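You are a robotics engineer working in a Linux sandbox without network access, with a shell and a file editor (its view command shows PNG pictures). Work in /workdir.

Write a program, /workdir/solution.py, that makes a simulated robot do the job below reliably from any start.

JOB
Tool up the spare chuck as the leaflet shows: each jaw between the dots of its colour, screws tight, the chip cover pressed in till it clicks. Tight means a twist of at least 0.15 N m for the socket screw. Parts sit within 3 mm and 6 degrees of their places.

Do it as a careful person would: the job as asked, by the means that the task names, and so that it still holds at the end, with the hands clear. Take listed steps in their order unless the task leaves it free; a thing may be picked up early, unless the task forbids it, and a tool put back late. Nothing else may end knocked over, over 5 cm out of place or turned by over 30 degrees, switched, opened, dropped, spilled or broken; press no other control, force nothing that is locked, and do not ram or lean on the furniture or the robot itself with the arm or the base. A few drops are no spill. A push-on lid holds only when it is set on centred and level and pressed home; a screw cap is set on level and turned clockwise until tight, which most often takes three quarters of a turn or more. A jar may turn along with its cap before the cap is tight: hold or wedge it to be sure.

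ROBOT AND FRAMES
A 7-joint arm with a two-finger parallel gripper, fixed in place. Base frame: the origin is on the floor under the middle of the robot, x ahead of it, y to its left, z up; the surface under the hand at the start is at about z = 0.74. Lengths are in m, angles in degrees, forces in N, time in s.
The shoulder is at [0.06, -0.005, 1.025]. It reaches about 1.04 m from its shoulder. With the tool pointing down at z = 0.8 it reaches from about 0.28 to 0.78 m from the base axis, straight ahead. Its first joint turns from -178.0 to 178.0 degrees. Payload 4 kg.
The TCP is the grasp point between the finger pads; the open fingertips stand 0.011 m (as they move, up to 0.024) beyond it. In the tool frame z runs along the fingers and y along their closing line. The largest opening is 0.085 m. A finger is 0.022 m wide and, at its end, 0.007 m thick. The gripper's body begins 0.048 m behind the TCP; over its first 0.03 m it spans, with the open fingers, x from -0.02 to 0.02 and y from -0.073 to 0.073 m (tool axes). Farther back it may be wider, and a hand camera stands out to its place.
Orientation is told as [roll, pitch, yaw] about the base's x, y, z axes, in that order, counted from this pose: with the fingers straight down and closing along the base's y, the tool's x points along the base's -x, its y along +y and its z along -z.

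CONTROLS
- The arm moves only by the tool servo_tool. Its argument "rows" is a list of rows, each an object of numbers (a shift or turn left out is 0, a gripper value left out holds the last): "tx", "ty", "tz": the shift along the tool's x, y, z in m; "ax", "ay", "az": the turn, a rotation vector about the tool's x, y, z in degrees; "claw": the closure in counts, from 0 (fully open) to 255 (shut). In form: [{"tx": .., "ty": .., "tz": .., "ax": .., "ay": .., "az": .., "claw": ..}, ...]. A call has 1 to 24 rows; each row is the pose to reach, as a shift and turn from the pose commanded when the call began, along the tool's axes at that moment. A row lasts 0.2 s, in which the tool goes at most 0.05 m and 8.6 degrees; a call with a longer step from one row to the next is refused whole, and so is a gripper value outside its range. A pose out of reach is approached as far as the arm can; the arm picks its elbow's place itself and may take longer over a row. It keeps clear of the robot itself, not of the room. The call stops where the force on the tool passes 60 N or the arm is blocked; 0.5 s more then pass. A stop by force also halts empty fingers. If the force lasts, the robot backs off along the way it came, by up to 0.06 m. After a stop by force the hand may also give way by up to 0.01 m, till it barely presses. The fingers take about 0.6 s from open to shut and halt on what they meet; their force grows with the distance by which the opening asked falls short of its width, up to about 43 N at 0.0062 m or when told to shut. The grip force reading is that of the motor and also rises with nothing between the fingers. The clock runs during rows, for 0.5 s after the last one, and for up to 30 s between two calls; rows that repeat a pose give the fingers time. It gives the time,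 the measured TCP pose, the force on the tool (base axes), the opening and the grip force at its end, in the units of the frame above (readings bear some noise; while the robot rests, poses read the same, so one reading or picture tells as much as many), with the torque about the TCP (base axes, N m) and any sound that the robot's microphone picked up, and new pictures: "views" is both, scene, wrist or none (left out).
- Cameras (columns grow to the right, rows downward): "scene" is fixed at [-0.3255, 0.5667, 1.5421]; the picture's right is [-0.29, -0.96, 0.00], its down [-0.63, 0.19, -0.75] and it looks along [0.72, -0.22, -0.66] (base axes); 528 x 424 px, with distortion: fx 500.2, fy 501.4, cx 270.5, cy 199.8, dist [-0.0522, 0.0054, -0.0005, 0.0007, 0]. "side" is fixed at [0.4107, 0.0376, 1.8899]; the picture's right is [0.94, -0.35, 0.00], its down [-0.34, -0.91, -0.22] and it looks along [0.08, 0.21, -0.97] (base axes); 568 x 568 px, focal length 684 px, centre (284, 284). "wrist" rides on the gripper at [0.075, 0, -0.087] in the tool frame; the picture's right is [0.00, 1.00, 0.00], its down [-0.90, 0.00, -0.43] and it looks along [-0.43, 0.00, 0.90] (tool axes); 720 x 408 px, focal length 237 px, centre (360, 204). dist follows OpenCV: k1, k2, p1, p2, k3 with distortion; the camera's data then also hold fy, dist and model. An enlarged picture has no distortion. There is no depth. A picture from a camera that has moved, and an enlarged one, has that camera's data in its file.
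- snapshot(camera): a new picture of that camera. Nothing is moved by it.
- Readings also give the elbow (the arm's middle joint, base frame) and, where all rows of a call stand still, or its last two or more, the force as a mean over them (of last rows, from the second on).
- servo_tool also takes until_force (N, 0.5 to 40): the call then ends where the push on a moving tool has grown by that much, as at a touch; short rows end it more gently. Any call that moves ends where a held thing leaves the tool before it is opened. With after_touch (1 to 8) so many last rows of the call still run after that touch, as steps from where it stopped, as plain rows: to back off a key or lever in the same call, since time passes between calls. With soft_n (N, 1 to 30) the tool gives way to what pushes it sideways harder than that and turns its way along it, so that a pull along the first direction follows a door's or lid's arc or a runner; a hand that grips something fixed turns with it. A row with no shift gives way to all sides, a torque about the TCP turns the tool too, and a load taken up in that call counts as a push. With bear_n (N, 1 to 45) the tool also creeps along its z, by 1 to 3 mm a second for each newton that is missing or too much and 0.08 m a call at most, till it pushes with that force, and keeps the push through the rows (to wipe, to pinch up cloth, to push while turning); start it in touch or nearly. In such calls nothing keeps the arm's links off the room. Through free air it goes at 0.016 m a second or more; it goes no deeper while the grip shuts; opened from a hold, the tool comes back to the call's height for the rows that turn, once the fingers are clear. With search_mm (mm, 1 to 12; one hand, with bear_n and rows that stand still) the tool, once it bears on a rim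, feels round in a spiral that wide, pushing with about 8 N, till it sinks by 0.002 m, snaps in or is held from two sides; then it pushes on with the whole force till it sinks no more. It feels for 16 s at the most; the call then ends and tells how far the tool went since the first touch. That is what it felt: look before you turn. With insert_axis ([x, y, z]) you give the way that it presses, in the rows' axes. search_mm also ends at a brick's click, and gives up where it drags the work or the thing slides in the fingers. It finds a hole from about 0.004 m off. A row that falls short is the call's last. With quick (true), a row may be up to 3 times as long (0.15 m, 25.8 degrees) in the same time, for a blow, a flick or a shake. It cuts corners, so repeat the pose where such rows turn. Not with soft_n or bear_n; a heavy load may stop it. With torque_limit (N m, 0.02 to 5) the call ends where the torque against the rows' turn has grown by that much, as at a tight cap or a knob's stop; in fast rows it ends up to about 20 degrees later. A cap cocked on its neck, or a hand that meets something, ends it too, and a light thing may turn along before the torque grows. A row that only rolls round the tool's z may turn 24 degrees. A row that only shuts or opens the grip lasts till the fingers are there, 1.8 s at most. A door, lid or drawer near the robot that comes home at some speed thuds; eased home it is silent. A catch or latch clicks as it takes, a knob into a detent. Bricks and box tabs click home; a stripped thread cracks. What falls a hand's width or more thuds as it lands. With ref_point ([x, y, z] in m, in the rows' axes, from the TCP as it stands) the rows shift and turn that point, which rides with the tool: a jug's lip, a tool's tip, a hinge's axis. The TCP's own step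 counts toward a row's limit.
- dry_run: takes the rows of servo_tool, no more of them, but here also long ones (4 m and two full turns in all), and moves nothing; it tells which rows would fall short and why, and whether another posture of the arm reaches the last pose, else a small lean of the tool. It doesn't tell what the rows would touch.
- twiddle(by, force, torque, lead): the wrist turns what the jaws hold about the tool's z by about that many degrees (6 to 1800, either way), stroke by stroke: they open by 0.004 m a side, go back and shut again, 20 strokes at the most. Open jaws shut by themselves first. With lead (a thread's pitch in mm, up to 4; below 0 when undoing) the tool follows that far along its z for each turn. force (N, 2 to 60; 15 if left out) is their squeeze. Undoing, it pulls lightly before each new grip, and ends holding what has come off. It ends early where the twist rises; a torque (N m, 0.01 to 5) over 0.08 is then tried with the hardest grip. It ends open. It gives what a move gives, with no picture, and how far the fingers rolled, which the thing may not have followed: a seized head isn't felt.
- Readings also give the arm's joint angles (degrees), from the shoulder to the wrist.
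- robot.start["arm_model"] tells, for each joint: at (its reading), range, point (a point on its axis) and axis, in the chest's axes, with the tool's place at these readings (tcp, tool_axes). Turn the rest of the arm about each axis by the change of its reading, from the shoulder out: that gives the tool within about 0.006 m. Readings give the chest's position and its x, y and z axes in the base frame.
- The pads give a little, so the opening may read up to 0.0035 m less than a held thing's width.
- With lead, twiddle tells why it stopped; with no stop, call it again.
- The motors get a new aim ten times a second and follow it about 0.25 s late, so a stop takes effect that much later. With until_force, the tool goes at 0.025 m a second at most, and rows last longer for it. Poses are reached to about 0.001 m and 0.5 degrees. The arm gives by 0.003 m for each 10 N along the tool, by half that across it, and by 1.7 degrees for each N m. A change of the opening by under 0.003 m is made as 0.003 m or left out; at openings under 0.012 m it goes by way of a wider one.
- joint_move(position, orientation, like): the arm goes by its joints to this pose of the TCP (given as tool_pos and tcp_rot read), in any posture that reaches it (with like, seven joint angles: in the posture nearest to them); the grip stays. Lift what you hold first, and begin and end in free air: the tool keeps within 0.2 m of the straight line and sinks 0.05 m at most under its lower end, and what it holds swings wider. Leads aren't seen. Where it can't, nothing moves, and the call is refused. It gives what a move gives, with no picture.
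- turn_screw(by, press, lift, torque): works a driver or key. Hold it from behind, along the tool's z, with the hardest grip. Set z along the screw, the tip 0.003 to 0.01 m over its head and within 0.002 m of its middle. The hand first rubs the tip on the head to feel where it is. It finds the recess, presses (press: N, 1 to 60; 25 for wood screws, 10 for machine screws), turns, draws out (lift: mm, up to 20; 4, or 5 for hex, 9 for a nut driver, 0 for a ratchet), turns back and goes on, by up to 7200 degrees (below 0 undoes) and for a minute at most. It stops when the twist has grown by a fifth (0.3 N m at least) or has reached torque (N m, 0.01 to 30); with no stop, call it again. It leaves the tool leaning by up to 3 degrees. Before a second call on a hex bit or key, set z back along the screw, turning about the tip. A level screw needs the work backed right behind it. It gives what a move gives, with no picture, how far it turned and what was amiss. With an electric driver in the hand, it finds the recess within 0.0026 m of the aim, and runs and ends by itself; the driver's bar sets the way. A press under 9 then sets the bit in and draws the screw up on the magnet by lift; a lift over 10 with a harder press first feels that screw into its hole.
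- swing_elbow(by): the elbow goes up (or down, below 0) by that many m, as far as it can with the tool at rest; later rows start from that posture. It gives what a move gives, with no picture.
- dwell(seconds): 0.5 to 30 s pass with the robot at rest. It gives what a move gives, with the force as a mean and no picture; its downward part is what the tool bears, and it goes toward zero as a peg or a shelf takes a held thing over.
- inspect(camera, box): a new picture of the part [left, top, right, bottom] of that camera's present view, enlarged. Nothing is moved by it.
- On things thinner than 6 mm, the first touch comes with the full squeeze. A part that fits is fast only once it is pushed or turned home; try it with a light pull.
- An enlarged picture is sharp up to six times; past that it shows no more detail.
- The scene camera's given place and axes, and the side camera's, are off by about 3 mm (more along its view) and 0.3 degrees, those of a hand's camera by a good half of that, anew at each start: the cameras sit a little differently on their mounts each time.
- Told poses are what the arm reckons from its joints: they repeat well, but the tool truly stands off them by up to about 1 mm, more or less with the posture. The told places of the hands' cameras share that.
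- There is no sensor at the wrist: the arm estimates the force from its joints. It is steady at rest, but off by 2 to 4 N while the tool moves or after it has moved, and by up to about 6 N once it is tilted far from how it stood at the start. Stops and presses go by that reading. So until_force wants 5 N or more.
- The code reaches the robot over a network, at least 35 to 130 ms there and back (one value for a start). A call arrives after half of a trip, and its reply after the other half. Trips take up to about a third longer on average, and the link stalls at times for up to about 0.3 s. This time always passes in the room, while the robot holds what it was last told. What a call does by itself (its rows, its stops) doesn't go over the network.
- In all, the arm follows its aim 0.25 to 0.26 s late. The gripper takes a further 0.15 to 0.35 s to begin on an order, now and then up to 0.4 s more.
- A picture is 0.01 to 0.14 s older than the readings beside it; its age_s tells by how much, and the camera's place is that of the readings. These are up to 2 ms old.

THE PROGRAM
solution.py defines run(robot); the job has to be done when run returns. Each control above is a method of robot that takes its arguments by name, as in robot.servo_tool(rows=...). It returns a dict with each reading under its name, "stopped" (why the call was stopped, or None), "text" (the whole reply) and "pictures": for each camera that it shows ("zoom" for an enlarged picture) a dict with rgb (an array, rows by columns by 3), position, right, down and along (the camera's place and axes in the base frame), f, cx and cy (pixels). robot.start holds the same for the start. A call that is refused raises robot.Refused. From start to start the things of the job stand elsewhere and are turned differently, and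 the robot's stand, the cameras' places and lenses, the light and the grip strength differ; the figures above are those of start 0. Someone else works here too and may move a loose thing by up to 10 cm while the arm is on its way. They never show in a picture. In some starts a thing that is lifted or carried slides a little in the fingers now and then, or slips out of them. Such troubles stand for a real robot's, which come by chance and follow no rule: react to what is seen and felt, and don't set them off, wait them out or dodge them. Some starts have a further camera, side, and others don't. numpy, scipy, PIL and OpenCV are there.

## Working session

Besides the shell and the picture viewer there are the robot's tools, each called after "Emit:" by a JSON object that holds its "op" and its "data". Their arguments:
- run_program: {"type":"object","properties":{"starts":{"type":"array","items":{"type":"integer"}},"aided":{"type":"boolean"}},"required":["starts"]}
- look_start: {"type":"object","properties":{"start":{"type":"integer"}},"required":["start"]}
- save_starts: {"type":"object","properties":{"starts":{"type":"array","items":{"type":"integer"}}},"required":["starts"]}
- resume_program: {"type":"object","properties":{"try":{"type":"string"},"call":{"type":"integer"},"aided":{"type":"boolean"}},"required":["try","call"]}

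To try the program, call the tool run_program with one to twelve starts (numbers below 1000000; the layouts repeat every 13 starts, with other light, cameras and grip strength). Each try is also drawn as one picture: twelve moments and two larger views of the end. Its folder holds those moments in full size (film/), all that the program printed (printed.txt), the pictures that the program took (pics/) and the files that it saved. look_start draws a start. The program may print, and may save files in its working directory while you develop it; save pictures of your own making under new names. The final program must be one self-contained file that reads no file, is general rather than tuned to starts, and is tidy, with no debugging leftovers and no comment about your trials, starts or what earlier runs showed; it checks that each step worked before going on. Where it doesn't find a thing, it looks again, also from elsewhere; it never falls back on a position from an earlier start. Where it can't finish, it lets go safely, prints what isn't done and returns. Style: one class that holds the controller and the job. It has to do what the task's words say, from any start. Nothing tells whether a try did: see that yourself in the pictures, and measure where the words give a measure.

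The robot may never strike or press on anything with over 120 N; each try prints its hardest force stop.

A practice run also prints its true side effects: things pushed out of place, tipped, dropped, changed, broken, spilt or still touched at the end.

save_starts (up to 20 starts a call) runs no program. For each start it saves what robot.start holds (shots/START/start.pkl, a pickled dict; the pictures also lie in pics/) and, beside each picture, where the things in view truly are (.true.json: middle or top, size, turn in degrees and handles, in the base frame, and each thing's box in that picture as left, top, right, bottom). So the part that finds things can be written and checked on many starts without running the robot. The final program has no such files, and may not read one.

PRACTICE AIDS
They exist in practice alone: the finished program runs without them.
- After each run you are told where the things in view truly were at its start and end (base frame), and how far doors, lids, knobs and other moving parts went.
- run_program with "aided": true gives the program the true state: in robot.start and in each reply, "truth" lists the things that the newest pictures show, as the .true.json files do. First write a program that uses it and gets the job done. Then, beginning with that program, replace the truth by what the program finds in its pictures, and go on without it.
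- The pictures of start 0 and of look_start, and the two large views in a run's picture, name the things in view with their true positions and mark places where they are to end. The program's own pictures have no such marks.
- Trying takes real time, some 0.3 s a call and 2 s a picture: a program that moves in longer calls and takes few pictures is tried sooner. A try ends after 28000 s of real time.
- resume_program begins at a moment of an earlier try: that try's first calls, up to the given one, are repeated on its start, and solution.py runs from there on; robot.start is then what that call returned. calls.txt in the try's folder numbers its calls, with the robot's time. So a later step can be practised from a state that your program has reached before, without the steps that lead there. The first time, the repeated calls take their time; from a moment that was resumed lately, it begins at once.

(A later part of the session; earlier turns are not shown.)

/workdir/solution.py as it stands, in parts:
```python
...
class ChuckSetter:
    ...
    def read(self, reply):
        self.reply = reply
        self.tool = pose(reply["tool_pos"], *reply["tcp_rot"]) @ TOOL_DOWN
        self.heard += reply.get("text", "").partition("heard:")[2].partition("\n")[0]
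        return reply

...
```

View /workdir/pics/x.jpg

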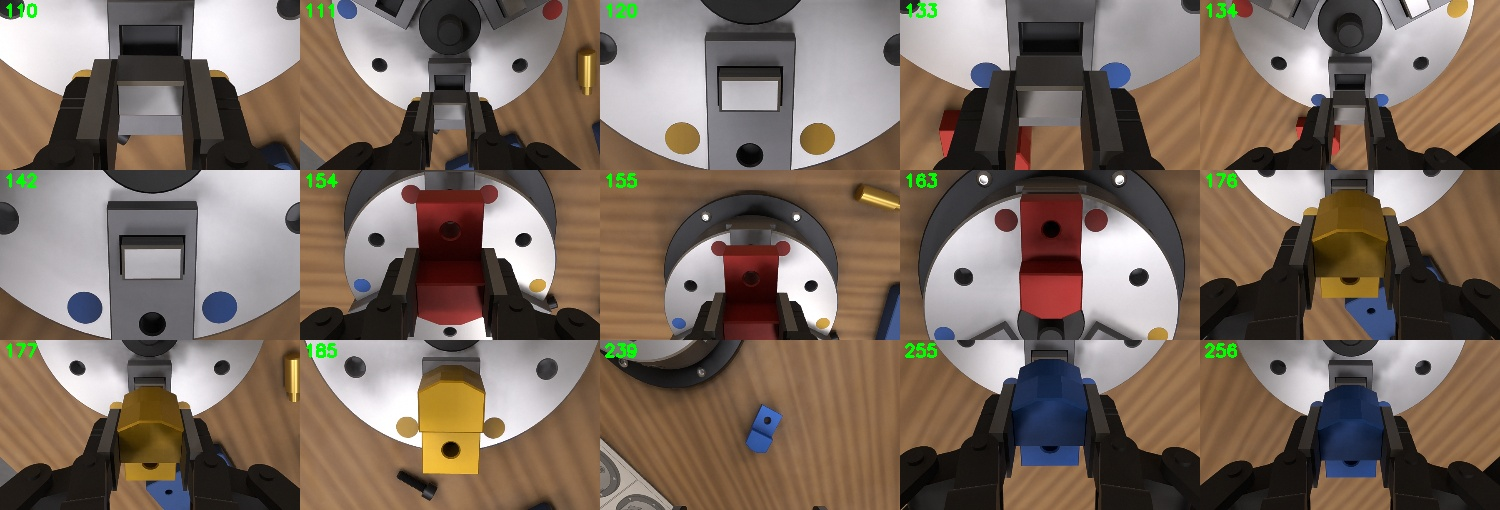

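Emit:
{"op": "run_program", "data": {"starts": [912,913,914,915,916,917,918,919,920,921,922,923], "aided": false}}

```text
start 912: the program ran to its end; ended at 1116 s after 656 calls; force stops 0; side effects: none; picture: runs/058_start912/film.png
truly, at the start (base frame, m): jaw key middle [0.405, 0.533, 0.748], turned 53.0 degrees; top jaw middle [0.211, 0.401, 0.758], turned 6.0 degrees; stop post middle [0.468, 0.422, 0.765], turned -68.0 degrees; jaw key middle [0.048, 0.63, 0.748], turned 41.0 degrees; top jaw middle [0.244, 0.568, 0.758], turned 64.0 degrees; stop post middle [0.261, 0.28, 0.765], turned 114.0 degrees; jaw key middle [0.388, 0.599, 0.748], turned -91.0 degrees; top jaw middle [0.171, 0.678, 0.758], turned -56.0 degrees; stop post middle [0.613, 0.18, 0.765], turned 59.0 degrees; socket screw middle [0.365, 0.265, 0.745], turned 126.0 degrees; socket screw middle [0.449, 0.127, 0.762], turned -46.0 degrees; socket screw middle [0.485, 0.09, 0.762], turned -46.0 degrees; chip cover middle [0.302, 0.656, 0.755], turned -39.0 degrees
truly, at the end (base frame, m): jaw key middle [0.371, 0.393, 0.821], turned 105.0 degrees; top jaw middle [0.398, 0.469, 0.838], turned 45.0 degrees; stop post middle [0.318, 0.389, 0.823], turned -55.0 degrees; jaw key middle [0.322, 0.442, 0.821], turned -15.0 degrees; top jaw middle [0.31, 0.445, 0.838], turned 166.0 degrees; stop post middle [0.419, 0.416, 0.823], turned 113.0 degrees; jaw key middle [0.389, 0.46, 0.821], turned -135.0 degrees; top jaw middle [0.375, 0.38, 0.838], turned -75.0 degrees; stop post middle [0.345, 0.489, 0.823], turned 105.0 degrees; socket screw middle [0.378, 0.368, 0.829], turned 168.0 degrees; socket screw middle [0.407, 0.478, 0.829], turned -178.0 degrees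; socket screw middle [0.297, 0.448, 0.829], turned -149.0 degrees; chip cover middle [0.361, 0.431, 0.817], turned -59.0 degrees; t-handle hex key middle [0.555, 0.384, 0.803], turned -51.0 degrees; hex key holder middle [0.555, 0.384, 0.76], turned -51.0 degrees; leaflet middle [0.561, 0.652, 0.873], turned -45.0 degrees
chip cover: it slipped out of the fingers
jaw key (blue): it is no longer where it was
The chuck is tooled up.

start 913: the program ran to its end; ended at 1022 s after 542 calls; force stops 0; side effects: none; picture: runs/058_start913/film.png
truly, at the start (base frame, m): jaw key middle [0.506, 0.49, 0.748], turned 124.0 degrees; top jaw middle [0.282, 0.429, 0.758], turned 65.0 degrees; stop post middle [0.687, -0.012, 0.765], turned 11.0 degrees; jaw key middle [0.334, 0.458, 0.748], turned 116.0 degrees; top jaw middle [0.27, 0.502, 0.758], turned 39.0 degrees; stop post middle [0.578, 0.046, 0.765], turned -7.0 degrees; jaw key middle [0.323, 0.307, 0.748], turned -28.0 degrees; top jaw middle [0.199, 0.543, 0.758], turned -102.0 degrees; stop post middle [0.595, -0.033, 0.765], turned 122.0 degrees; socket screw middle [0.449, 0.189, 0.745], turned 82.0 degrees; socket screw middle [0.607, 0.112, 0.762], turned -51.0 degrees; socket screw middle [0.64, 0.071, 0.762], turned -51.0 degrees; chip cover middle [0.436, 0.528, 0.755], turned -46.0 degrees; chuck parts holder middle [0.63, 0.131, 0.75], turned -51.0 degrees; t-handle hex key middle [0.73, 0.323, 0.803], turned -43.0 degrees
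truly, at the end (base frame, m): jaw key middle [0.512, 0.322, 0.821], turned 105.0 degrees; top jaw middle [0.54, 0.398, 0.838], turned 45.0 degrees; stop post middle [0.46, 0.318, 0.823], turned 48.0 degrees; jaw key middle [0.464, 0.371, 0.821], turned 165.0 degrees; top jaw middle [0.451, 0.374, 0.838], turned 165.0 degrees; stop post middle [0.56, 0.345, 0.823], turned 24.0 degrees; jaw key middle [0.53, 0.389, 0.821], turned -135.0 degrees; top jaw middle [0.516, 0.309, 0.838], turned -75.0 degrees; stop post middle [0.487, 0.418, 0.823], turned 166.0 degrees; socket screw middle [0.438, 0.378, 0.829], turned 37.0 degrees; socket screw middle [0.519, 0.297, 0.829], turned -130.0 degrees; socket screw middle [0.549, 0.407, 0.829], turned -147.0 degrees; chip cover middle [0.502, 0.361, 0.817], turned -61.0 degrees; t-handle hex key middle [0.73, 0.323, 0.803], turned -43.0 degrees; hex key holder middle [0.73, 0.323, 0.76], turned -43.0 degrees; leaflet middle [0.613, 0.646, 0.873], turned -62.0 degrees
jaw key (blue): it slipped out of the fingers
The chuck is tooled up.

start 914: the program ran to its end; ended at 906 s after 473 calls; force stops 0; side effects: none; picture: runs/058_start914/film.png
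truly, at the start (base frame, m): jaw key middle [0.333, 0.072, 0.748], turned -44.0 degrees; top jaw middle [0.456, -0.055, 0.758], turned -34.0 degrees; stop post middle [0.347, -0.147, 0.765], turned 144.0 degrees; jaw key middle [0.396, -0.046, 0.748], turned 6.0 degrees; top jaw middle [0.426, 0.032, 0.758], turned -1.0 degrees; stop post middle [0.351, -0.462, 0.765], turned 127.0 degrees; jaw key middle [0.561, 0.141, 0.748], turned 160.0 degrees; top jaw middle [0.616, 0.143, 0.758], turned 26.0 degrees; stop post middle [0.431, -0.566, 0.765], turned 37.0 degrees; socket screw middle [0.423, -0.35, 0.762], turned -92.0 degrees; socket screw middle [0.421, -0.402, 0.762], turned -92.0 degrees; socket screw middle [0.419, -0.454, 0.762], turned -92.0 degrees; chip cover middle [0.586, 0.029, 0.755], turned -43.0 degrees
truly, at the end (base frame, m): jaw key middle [0.49, -0.165, 0.821], turned -60.0 degrees; top jaw middle [0.563, -0.2, 0.838], turned 0.0 degrees; stop post middle [0.54, -0.252, 0.823], turned 144.0 degrees; jaw key middle [0.55, -0.2, 0.821], turned 0.0 degrees; top jaw middle [0.483, -0.154, 0.838], turned 120.0 degrees; stop post middle [0.54, -0.148, 0.823], turned 172.0 degrees; jaw key middle [0.49, -0.235, 0.821], turned 60.0 degrees; top jaw middle [0.484, -0.246, 0.838], turned -119.0 degrees; stop post middle [0.45, -0.2, 0.823], turned 66.0 degrees; socket screw middle [0.477, -0.257, 0.829], turned 159.0 degrees; socket screw middle [0.576, -0.2, 0.829], turned 66.0 degrees; socket screw middle [0.477, -0.143, 0.829], turned 174.0 degrees; chip cover middle [0.51, -0.2, 0.817], turned -74.0 degrees; t-handle hex key middle [0.606, -0.356, 0.803], turned -76.0 degrees; hex key holder middle [0.606, -0.356, 0.76], turned -76.0 degrees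; leaflet middle [0.787, -0.256, 0.873], turned -95.0 degrees
The chuck is tooled up.

start 915: the program ran to its end; ended at 1151 s after 616 calls; force stops 0; side effects: none; picture: runs/058_start915/film.png
truly, at the start (base frame, m): jaw key middle [0.567, 0.568, 0.748], turned 2.0 degrees; top jaw middle [0.498, 0.47, 0.758], turned 47.0 degrees; stop post middle [0.491, 0.4, 0.765], turned -156.0 degrees; jaw key middle [0.576, 0.442, 0.748], turned 63.0 degrees; top jaw middle [0.358, 0.294, 0.758], turned -102.0 degrees; stop post middle [0.684, 0.334, 0.765], turned -52.0 degrees; jaw key middle [0.329, 0.369, 0.748], turned 137.0 degrees; top jaw middle [0.374, 0.623, 0.758], turned 83.0 degrees; stop post middle [0.7, 0.256, 0.765], turned -131.0 degrees; socket screw middle [0.59, 0.083, 0.745], turned 153.0 degrees; socket screw middle [0.696, 0.023, 0.762], turned -56.0 degrees; socket screw middle [0.725, -0.02, 0.762], turned -56.0 degrees; chip cover middle [0.39, 0.419, 0.755], turned 179.0 degrees
truly, at the end (base frame, m): jaw key middle [0.534, 0.3, 0.821], turned -15.0 degrees; top jaw middle [0.61, 0.327, 0.838], turned 45.0 degrees; stop post middle [0.631, 0.274, 0.823], turned -172.0 degrees; jaw key middle [0.601, 0.318, 0.821], turned 45.0 degrees; top jaw middle [0.522, 0.303, 0.838], turned 165.0 degrees; stop post middle [0.557, 0.348, 0.823], turned -54.0 degrees; jaw key middle [0.583, 0.251, 0.821], turned 105.0 degrees; top jaw middle [0.587, 0.239, 0.838], turned -75.0 degrees; stop post middle [0.53, 0.247, 0.823], turned -136.0 degrees; socket screw middle [0.509, 0.307, 0.829], turned 55.0 degrees; socket screw middle [0.619, 0.336, 0.829], turned 146.0 degrees; socket screw middle [0.59, 0.226,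 0.829], turned -155.0 degrees; chip cover middle [0.573, 0.29, 0.817], turned 150.0 degrees; t-handle hex key middle [0.779, 0.197, 0.803], turned -72.0 degrees; hex key holder middle [0.779, 0.197, 0.76], turned -72.0 degrees; leaflet middle [0.795, 0.532, 0.873], turned -47.0 degrees
jaw key (blue): it slipped out of the fingers
jaw (blue): it slipped out of the fingers
jaw (blue): it slipped out of the fingers
stop post (blue): it slipped out of the fingers
The chuck is tooled up.

start 916: the program ran to its end; ended at 1023 s after 587 calls; force stops 0; side effects: none; picture: runs/058_start916/film.png
truly, at the start (base frame, m): jaw key middle [0.603, 0.22, 0.748], turned 135.0 degrees; top jaw middle [0.463, -0.041, 0.758], turned 30.0 degrees; stop post middle [0.603, -0.33, 0.748], turned 165.0 degrees; jaw key middle [0.326, 0.077, 0.748], turned -90.0 degrees; top jaw middle [0.398, 0.048, 0.758], turned -26.0 degrees; stop post middle [0.352, -0.499, 0.765], turned 70.0 degrees; jaw key middle [0.343, -0.211, 0.748], turned 87.0 degrees; top jaw middle [0.516, 0.142, 0.758], turned -128.0 degrees; stop post middle [0.607, -0.616, 0.765], turned -114.0 degrees; socket screw middle [0.419, -0.303, 0.745], turned 121.0 degrees; socket screw middle [0.425, -0.448, 0.762], turned -88.0 degrees; socket screw middle [0.426, -0.5, 0.762], turned -88.0 degrees; chip cover middle [0.555, -0.064, 0.755], turned -93.0 degrees; leaflet middle [0.785, -0.106, 0.873], turned -78.0 degrees
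truly, at the end (base frame, m): jaw key middle [0.55, -0.2, 0.821], turned 0.0 degrees; top jaw middle [0.563, -0.2, 0.838], turned 0.0 degrees; stop post middle [0.45, -0.2, 0.823], turned -143.0 degrees; jaw key middle [0.49, -0.165, 0.821], turned -60.0 degrees; top jaw middle [0.483, -0.154, 0.838], turned 120.0 degrees; stop post middle [0.54, -0.252, 0.823], turned 98.0 degrees; jaw key middle [0.49, -0.235, 0.821], turned 60.0 degrees; top jaw middle [0.483, -0.246, 0.838], turned -120.0 degrees; stop post middle [0.54, -0.148, 0.823], turned -114.0 degrees; socket screw middle [0.477, -0.143, 0.829], turned -28.0 degrees; socket screw middle [0.576, -0.2, 0.829], turned -176.0 degrees; socket screw middle [0.477, -0.257, 0.829], turned -147.0 degrees; chip cover middle [0.51, -0.2, 0.817], turned -109.0 degrees; t-handle hex key middle [0.629, -0.454, 0.803], turned -93.0 degrees; leaflet middle [0.785, -0.106, 0.873], turned -78.0 degrees; hex key holder middle [0.629, -0.455, 0.76], turned -93.0 degrees
The chuck is tooled up.

start 917: the program ran to its end; ended at 908 s after 482 calls; force stops 0; side effects: none; picture: runs/058_start917/film.png
truly, at the start (base frame, m): jaw key middle [0.32, 0.24, 0.748], turned -131.0 degrees; top jaw middle [0.623, 0.397, 0.758], turned 6.0 degrees; stop post middle [0.594, 0.006, 0.765], turned 166.0 degrees; jaw key middle [0.503, 0.493, 0.748], turned 86.0 degrees; top jaw middle [0.478, 0.342, 0.758], turned -149.0 degrees; stop post middle [0.873, 0.184, 0.765], turned 17.0 degrees; jaw key middle [0.408, 0.408, 0.748], turned -9.0 degrees; top jaw middle [0.39, 0.466, 0.758], turned 66.0 degrees; stop post middle [0.566, 0.067, 0.765], turned -120.0 degrees; socket screw middle [0.511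, 0.066, 0.745], turned -121.0 degrees; socket screw middle [0.687, -0.091, 0.762], turned -40.0 degrees; socket screw middle [0.727, -0.124, 0.762], turned -40.0 degrees; chip cover middle [0.56, 0.439, 0.755], turned -22.0 degrees
truly, at the end (base frame, m): jaw key middle [0.654, 0.181, 0.821], turned -75.0 degrees; top jaw middle [0.681, 0.256, 0.838], turned 45.0 degrees; stop post middle [0.701, 0.204, 0.823], turned -178.0 degrees; jaw key middle [0.672, 0.247, 0.821], turned 45.0 degrees; top jaw middle [0.592, 0.233, 0.838], turned 165.0 degrees; stop post middle [0.601, 0.177, 0.823], turned 31.0 degrees; jaw key middle [0.605, 0.229, 0.821], turned -15.0 degrees; top jaw middle [0.657, 0.168, 0.838], turned -75.0 degrees; stop post middle [0.628, 0.277, 0.823], turned -104.0 degrees; socket screw middle [0.58, 0.236, 0.829], turned 27.0 degrees; socket screw middle [0.69, 0.266, 0.829], turned -115.0 degrees; socket screw middle [0.661, 0.155, 0.829], turned -128.0 degrees; chip cover middle [0.643, 0.219, 0.817], turned -52.0 degrees; t-handle hex key middle [0.891, 0.059, 0.803], turned -53.0 degrees; leaflet middle [0.932, 0.334, 0.873], turned -44.0 degrees; hex key holder middle [0.891, 0.059, 0.76], turned -53.0 degrees
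The chuck is tooled up.

start 918: the program ran to its end; ended at 1079 s after 598 calls; force stops 0; side effects: none; picture: runs/058_start918/film.png
truly, at the start (base frame, m): jaw key middle [0.663, -0.09, 0.748], turned 62.0 degrees; top jaw middle [0.587, -0.005, 0.758], turned 27.0 degrees; stop post middle [0.483, -0.439, 0.765], turned -172.0 degrees; jaw key middle [0.731, -0.107, 0.748], turned 82.0 degrees; top jaw middle [0.667, 0.001, 0.758], turned -6.0 degrees; stop post middle [0.496, -0.533, 0.765], turned 114.0 degrees; jaw key middle [0.798, -0.145, 0.748], turned 124.0 degrees; top jaw middle [0.724, 0.085, 0.758], turned -157.0 degrees; stop post middle [0.526, -0.177, 0.765], turned 173.0 degrees; socket screw middle [0.513, -0.352, 0.745], turned 176.0 degrees; socket screw middle [0.572, -0.453, 0.762], turned -91.0 degrees; socket screw middle [0.572, -0.505, 0.762], turned -91.0 degrees; chip cover middle [0.624, 0.078, 0.755], turned -61.0 degrees; t-handle hex key middle [0.737, -0.359, 0.803], turned -122.0 degrees
truly, at the end (base frame, m): jaw key middle [0.64, -0.165, 0.821], turned 120.0 degrees; top jaw middle [0.713, -0.2, 0.838], turned 0.0 degrees; stop post middle [0.69, -0.148, 0.823], turned -142.0 degrees; jaw key middle [0.7, -0.2, 0.821], turned 0.0 degrees; top jaw middle [0.634, -0.154, 0.838], turned 120.0 degrees; stop post middle [0.6, -0.2, 0.823], turned 142.0 degrees; jaw key middle [0.64, -0.235, 0.821], turned 60.0 degrees; top jaw middle [0.633, -0.246, 0.838], turned -120.0 degrees; stop post middle [0.69, -0.252, 0.823], turned 173.0 degrees; socket screw middle [0.627, -0.143, 0.829], turned -40.0 degrees; socket screw middle [0.726, -0.2, 0.829], turned 137.0 degrees; socket screw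 middle [0.627, -0.257, 0.829], turned -116.0 degrees; chip cover middle [0.66, -0.2, 0.817], turned -91.0 degrees; t-handle hex key middle [0.737, -0.359, 0.803], turned -122.0 degrees; hex key holder middle [0.737, -0.359, 0.76], turned -122.0 degrees; chuck parts holder middle [0.602, -0.454, 0.75], turned -91.0 degrees
jaw key (red): it is no longer where it was
The chuck is tooled up.

start 919: the program ran to its end; ended at 959 s after 510 calls; force stops 0; side effects: none; picture: runs/058_start919/film.png
truly, at the start (base frame, m): jaw key middle [0.481, 0.083, 0.748], turned -168.0 degrees; top jaw middle [0.463, 0.379, 0.758], turned 53.0 degrees; stop post middle [0.542, 0.047, 0.765], turned -176.0 degrees; jaw key middle [0.442, 0.252, 0.748], turned 78.0 degrees; top jaw middle [0.297, 0.375, 0.758], turned 51.0 degrees; stop post middle [0.583, 0.135, 0.765], turned 32.0 degrees; jaw key middle [0.365, 0.257, 0.748], turned 143.0 degrees; top jaw middle [0.345, 0.639, 0.758], turned -168.0 degrees; stop post middle [0.655, 0.173, 0.765], turned 51.0 degrees; socket screw middle [0.655, 0.063, 0.762], turned -35.0 degrees; socket screw middle [0.697, 0.033, 0.762], turned -35.0 degrees; socket screw middle [0.74, 0.004, 0.762], turned -35.0 degrees; chip cover middle [0.372, 0.468, 0.755], turned -131.0 degrees
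truly, at the end (base frame, m): jaw key middle [0.601, 0.318, 0.821], turned -135.0 degrees; top jaw middle [0.61, 0.327, 0.838], turned 45.0 degrees; stop post middle [0.53, 0.247, 0.823], turned -160.0 degrees; jaw key middle [0.534, 0.3, 0.821], turned -15.0 degrees; top jaw middle [0.522, 0.304, 0.838], turned 165.0 degrees; stop post middle [0.631, 0.274, 0.823], turned 47.0 degrees; jaw key middle [0.583, 0.251, 0.821], turned 105.0 degrees; top jaw middle [0.587, 0.239, 0.838], turned -74.0 degrees; stop post middle [0.557, 0.348, 0.823], turned 66.0 degrees; socket screw middle [0.619, 0.336, 0.829], turned 179.0 degrees; socket screw middle [0.509, 0.307, 0.829], turned -118.0 degrees; socket screw middle [0.59, 0.226, 0.829], turned -106.0 degrees; chip cover middle [0.573, 0.29, 0.817], turned -177.0 degrees; t-handle hex key middle [0.754, 0.204, 0.803], turned -32.0 degrees; hex key holder middle [0.754, 0.204, 0.76], turned -32.0 degrees; leaflet middle [0.758, 0.551, 0.873], turned -51.0 degrees
The chuck is tooled up.

start 920: the program ran to its end; ended at 988 s after 531 calls; force stops 0; side effects: none; picture: runs/058_start920/film.png
truly, at the start (base frame, m): jaw key middle [0.558, 0.025, 0.748], turned 45.0 degrees; top jaw middle [0.516, 0.245, 0.758], turned 48.0 degrees; stop post middle [0.716, -0.104, 0.765], turned 92.0 degrees; jaw key middle [0.319, 0.289, 0.748], turned 149.0 degrees; top jaw middle [0.405, 0.314, 0.758], turned -147.0 degrees; stop post middle [0.664, 0.104, 0.765], turned -94.0 degrees; jaw key middle [0.526, 0.352, 0.748], turned -163.0 degrees; top jaw middle [0.423, 0.571, 0.758], turned -35.0 degrees; stop post middle [0.601, 0.009, 0.765], turned -133.0 degrees; socket screw middle [0.526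, 0.122, 0.745], turned -178.0 degrees; socket screw middle [0.743, -0.035, 0.762], turned -45.0 degrees; socket screw middle [0.779, -0.072, 0.762], turned -45.0 degrees; chip cover middle [0.511, 0.408, 0.755], turned -52.0 degrees
truly, at the end (base frame, m): jaw key middle [0.605, 0.23, 0.821], turned -15.0 degrees; top jaw middle [0.681, 0.257, 0.838], turned 45.0 degrees; stop post middle [0.702, 0.203, 0.823], turned 125.0 degrees; jaw key middle [0.654, 0.18, 0.821], turned 105.0 degrees; top jaw middle [0.592, 0.233, 0.838], turned 165.0 degrees; stop post middle [0.601, 0.177, 0.823], turned -79.0 degrees; jaw key middle [0.672, 0.247, 0.821], turned -135.0 degrees; top jaw middle [0.657, 0.168, 0.838], turned -74.0 degrees; stop post middle [0.628, 0.277, 0.823], turned -106.0 degrees; socket screw middle [0.58, 0.236, 0.829], turned 23.0 degrees; socket screw middle [0.69, 0.266, 0.829], turned -139.0 degrees; socket screw middle [0.661, 0.155, 0.829], turned -95.0 degrees; chip cover middle [0.644, 0.219, 0.817], turned -67.0 degrees; t-handle hex key middle [0.835, 0.181, 0.803], turned -16.0 degrees; hex key holder middle [0.835, 0.181, 0.76], turned -16.0 degrees; chuck parts holder middle [0.764, -0.014, 0.75], turned -45.0 degrees
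jaw (red): it is no longer where it was
The chuck is tooled up.

start 921: the program ran to its end; ended at 918 s after 479 calls; force stops 0; side effects: none; picture: runs/058_start921/film.png
truly, at the start (base frame, m): jaw key middle [0.424, 0.304, 0.748], turned 61.0 degrees; top jaw middle [0.419, 0.423, 0.758], turned 62.0 degrees; stop post middle [0.543, 0.477, 0.765], turned 150.0 degrees; jaw key middle [0.593, 0.453, 0.748], turned -68.0 degrees; top jaw middle [0.369, 0.496, 0.758], turned -146.0 degrees; stop post middle [0.557, 0.46, 0.748], turned 170.0 degrees; jaw key middle [0.33, 0.291, 0.748], turned 51.0 degrees; top jaw middle [0.26, 0.49, 0.758], turned 70.0 degrees; stop post middle [0.404, 0.235, 0.765], turned -172.0 degrees; socket screw middle [0.46, 0.14, 0.745], turned 127.0 degrees; socket screw middle [0.621, 0.083, 0.762], turned -46.0 degrees; socket screw middle [0.657, 0.045, 0.762], turned -46.0 degrees; chip cover middle [0.519, 0.562, 0.755], turned -53.0 degrees
truly, at the end (base frame, m): jaw key middle [0.499, 0.336, 0.821], turned -15.0 degrees; top jaw middle [0.575, 0.363, 0.838], turned 45.0 degrees; stop post middle [0.522, 0.383, 0.823], turned 150.0 degrees; jaw key middle [0.548, 0.287, 0.821], turned -75.0 degrees; top jaw middle [0.486, 0.339, 0.838], turned 165.0 degrees; stop post middle [0.495, 0.283, 0.823], turned -124.0 degrees; jaw key middle [0.566, 0.354, 0.821], turned 45.0 degrees; top jaw middle [0.551, 0.274, 0.838], turned -75.0 degrees; stop post middle [0.595, 0.31, 0.823], turned -171.0 degrees; socket screw middle [0.474, 0.342, 0.829], turned 40.0 degrees; socket screw middle [0.554, 0.262, 0.829], turned -139.0 degrees; socket screw middle [0.584, 0.372, 0.829], turned -112.0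 degrees; chip cover middle [0.537, 0.325, 0.817], turned -68.0 degrees; t-handle hex key middle [0.736, 0.252, 0.803], turned -66.0 degrees; hex key holder middle [0.736, 0.252, 0.76], turned -66.0 degrees; leaflet middle [0.779, 0.511, 0.873], turned -46.0 degrees
The chuck is tooled up.

start 922: the program ran to its end; ended at 914 s after 480 calls; force stops 0; side effects: none; picture: runs/058_start922/film.png
truly, at the start (base frame, m): jaw key middle [0.287, 0.375, 0.748], turned -135.0 degrees; top jaw middle [0.396, 0.212, 0.758], turned 74.0 degrees; stop post middle [0.501, -0.022, 0.765], turned 61.0 degrees; jaw key middle [0.509, 0.035, 0.748], turned -75.0 degrees; top jaw middle [0.56, 0.351, 0.758], turned 77.0 degrees; stop post middle [0.729, 0.038, 0.765], turned 61.0 degrees; jaw key middle [0.26, 0.229, 0.748], turned -89.0 degrees; top jaw middle [0.351, 0.296, 0.758], turned -95.0 degrees; stop post middle [0.863, -0.164, 0.765], turned 42.0 degrees; socket screw middle [0.75, 0.083, 0.745], turned 43.0 degrees; socket screw middle [0.697, -0.099, 0.762], turned -46.0 degrees; socket screw middle [0.733, -0.136, 0.762], turned -46.0 degrees; chip cover middle [0.526, 0.274, 0.755], turned -48.0 degrees
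truly, at the end (base frame, m): jaw key middle [0.636, 0.212, 0.821], turned -135.0 degrees; top jaw middle [0.646, 0.221, 0.838], turned 45.0 degrees; stop post middle [0.593, 0.242, 0.823], turned 92.0 degrees; jaw key middle [0.618, 0.145, 0.821], turned -75.0 degrees; top jaw middle [0.557, 0.197, 0.838], turned 165.0 degrees; stop post middle [0.666, 0.168, 0.823], turned 76.0 degrees; jaw key middle [0.57, 0.194, 0.821], turned 165.0 degrees; top jaw middle [0.622, 0.133, 0.838], turned -75.0 degrees; stop post middle [0.566, 0.141, 0.823], turned 73.0 degrees; socket screw middle [0.544, 0.201, 0.829], turned -4.0 degrees; socket screw middle [0.625, 0.12, 0.829], turned -122.0 degrees; socket screw middle [0.655, 0.23, 0.829], turned -133.0 degrees; chip cover middle [0.608, 0.184, 0.817], turned -49.0 degrees; t-handle hex key middle [0.864, 0.04, 0.803], turned -34.0 degrees; hex key holder middle [0.864, 0.04, 0.76], turned -34.0 degrees; leaflet middle [0.795, 0.435, 0.873], turned -48.0 degrees
The chuck is tooled up.

start 923: the program ran to its end; ended at 1032 s after 547 calls; force stops 0; side effects: none; picture: runs/058_start923/film.png
truly, at the start (base frame, m): jaw key middle [0.259, 0.334, 0.748], turned 35.0 degrees; top jaw middle [0.32, 0.439, 0.758], turned 67.0 degrees; stop post middle [0.772, 0.071, 0.765], turned -73.0 degrees; jaw key middle [0.532, 0.49, 0.748], turned 172.0 degrees; top jaw middle [0.337, 0.628, 0.758], turned 34.0 degrees; stop post middle [0.51, 0.042, 0.765], turned 150.0 degrees; jaw key middle [0.319, 0.309, 0.748], turned 139.0 degrees; top jaw middle [0.288, 0.73, 0.758], turned 172.0 degrees; stop post middle [0.622, -0.013, 0.765], turned -53.0 degrees; socket screw middle [0.395, 0.216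, 0.745], turned 88.0 degrees; socket screw middle [0.484, 0.232, 0.745], turned -83.0 degrees; socket screw middle [0.626, 0.057, 0.762], turned -45.0 degrees; chip cover middle [0.443, 0.562, 0.755], turned -66.0 degrees; t-handle hex key middle [0.697, 0.269, 0.803], turned -26.0 degrees
truly, at the end (base frame, m): jaw key middle [0.512, 0.322, 0.821], turned -75.0 degrees; top jaw middle [0.539, 0.398, 0.838], turned 46.0 degrees; stop post middle [0.486, 0.419, 0.823], turned -28.0 degrees; jaw key middle [0.463, 0.371, 0.821], turned 165.0 degrees; top jaw middle [0.451, 0.374, 0.838], turned 165.0 degrees; stop post middle [0.46, 0.318, 0.823], turned 176.0 degrees; jaw key middle [0.53, 0.389, 0.821], turned 45.0 degrees; top jaw middle [0.516, 0.309, 0.838], turned -75.0 degrees; stop post middle [0.56, 0.345, 0.823], turned -25.0 degrees; socket screw middle [0.519, 0.297, 0.829], turned 170.0 degrees; socket screw middle [0.438, 0.378, 0.829], turned 25.0 degrees; socket screw middle [0.549, 0.407, 0.829], turned -133.0 degrees; chip cover middle [0.502, 0.361, 0.817], turned -83.0 degrees; t-handle hex key middle [0.697, 0.269, 0.803], turned -26.0 degrees; hex key holder middle [0.697, 0.269, 0.76], turned -26.0 degrees; leaflet middle [0.631, 0.598, 0.873], turned -42.0 degrees
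screw (red): it slipped out of the fingers
stop post (yellow): it slipped out of the fingers
The chuck is tooled up.
```

```bash
cd /workdir && cmp solution.py runs/058_start912/solution.py && echo identical && python3 -c "import ast;t=ast.parse(open('solution.py').read());print([(type(n).__name__,getattr(n,'name',None)) for n in t.body if isinstance(n,(ast.ClassDef,ast.FunctionDef))])" && wc -l solution.py && grep -nE "open\(|pickle|truth|np\.load|imread|imwrite" solution.py | head
```

```text
identical
[('FunctionDef', 'pose'), ('FunctionDef', 'twisted'), ('FunctionDef', 'turn_of'), ('FunctionDef', 'shifted'), ('FunctionDef', 'apply'), ('FunctionDef', 'heading'), ('FunctionDef', 'along'), ('FunctionDef', 'wrapped'), ('FunctionDef', 'lean'), ('FunctionDef', 'circle'), ('FunctionDef', 'oblong'), ('FunctionDef', 'ring'), ('FunctionDef', 'prism'), ('FunctionDef', 'shape'), ('FunctionDef', 'distance'), ('FunctionDef', 'free_way'), ('FunctionDef', 'upper_side'), ('FunctionDef', 'resting'), ('FunctionDef', 'middle'), ('FunctionDef', 'clash'), ('FunctionDef', 'chuck_shape'), ('FunctionDef', 'jaw_shape'), ('FunctionDef', 'fingertip'), ('FunctionDef', 'claw'), ('FunctionDef', 'hand_boxes'), ('FunctionDef', 'box_corners'), ('FunctionDef', 'finger_shape'), ('ClassDef', 'ChuckSetter'), ('FunctionDef', 'run')]
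1673 solution.py
```

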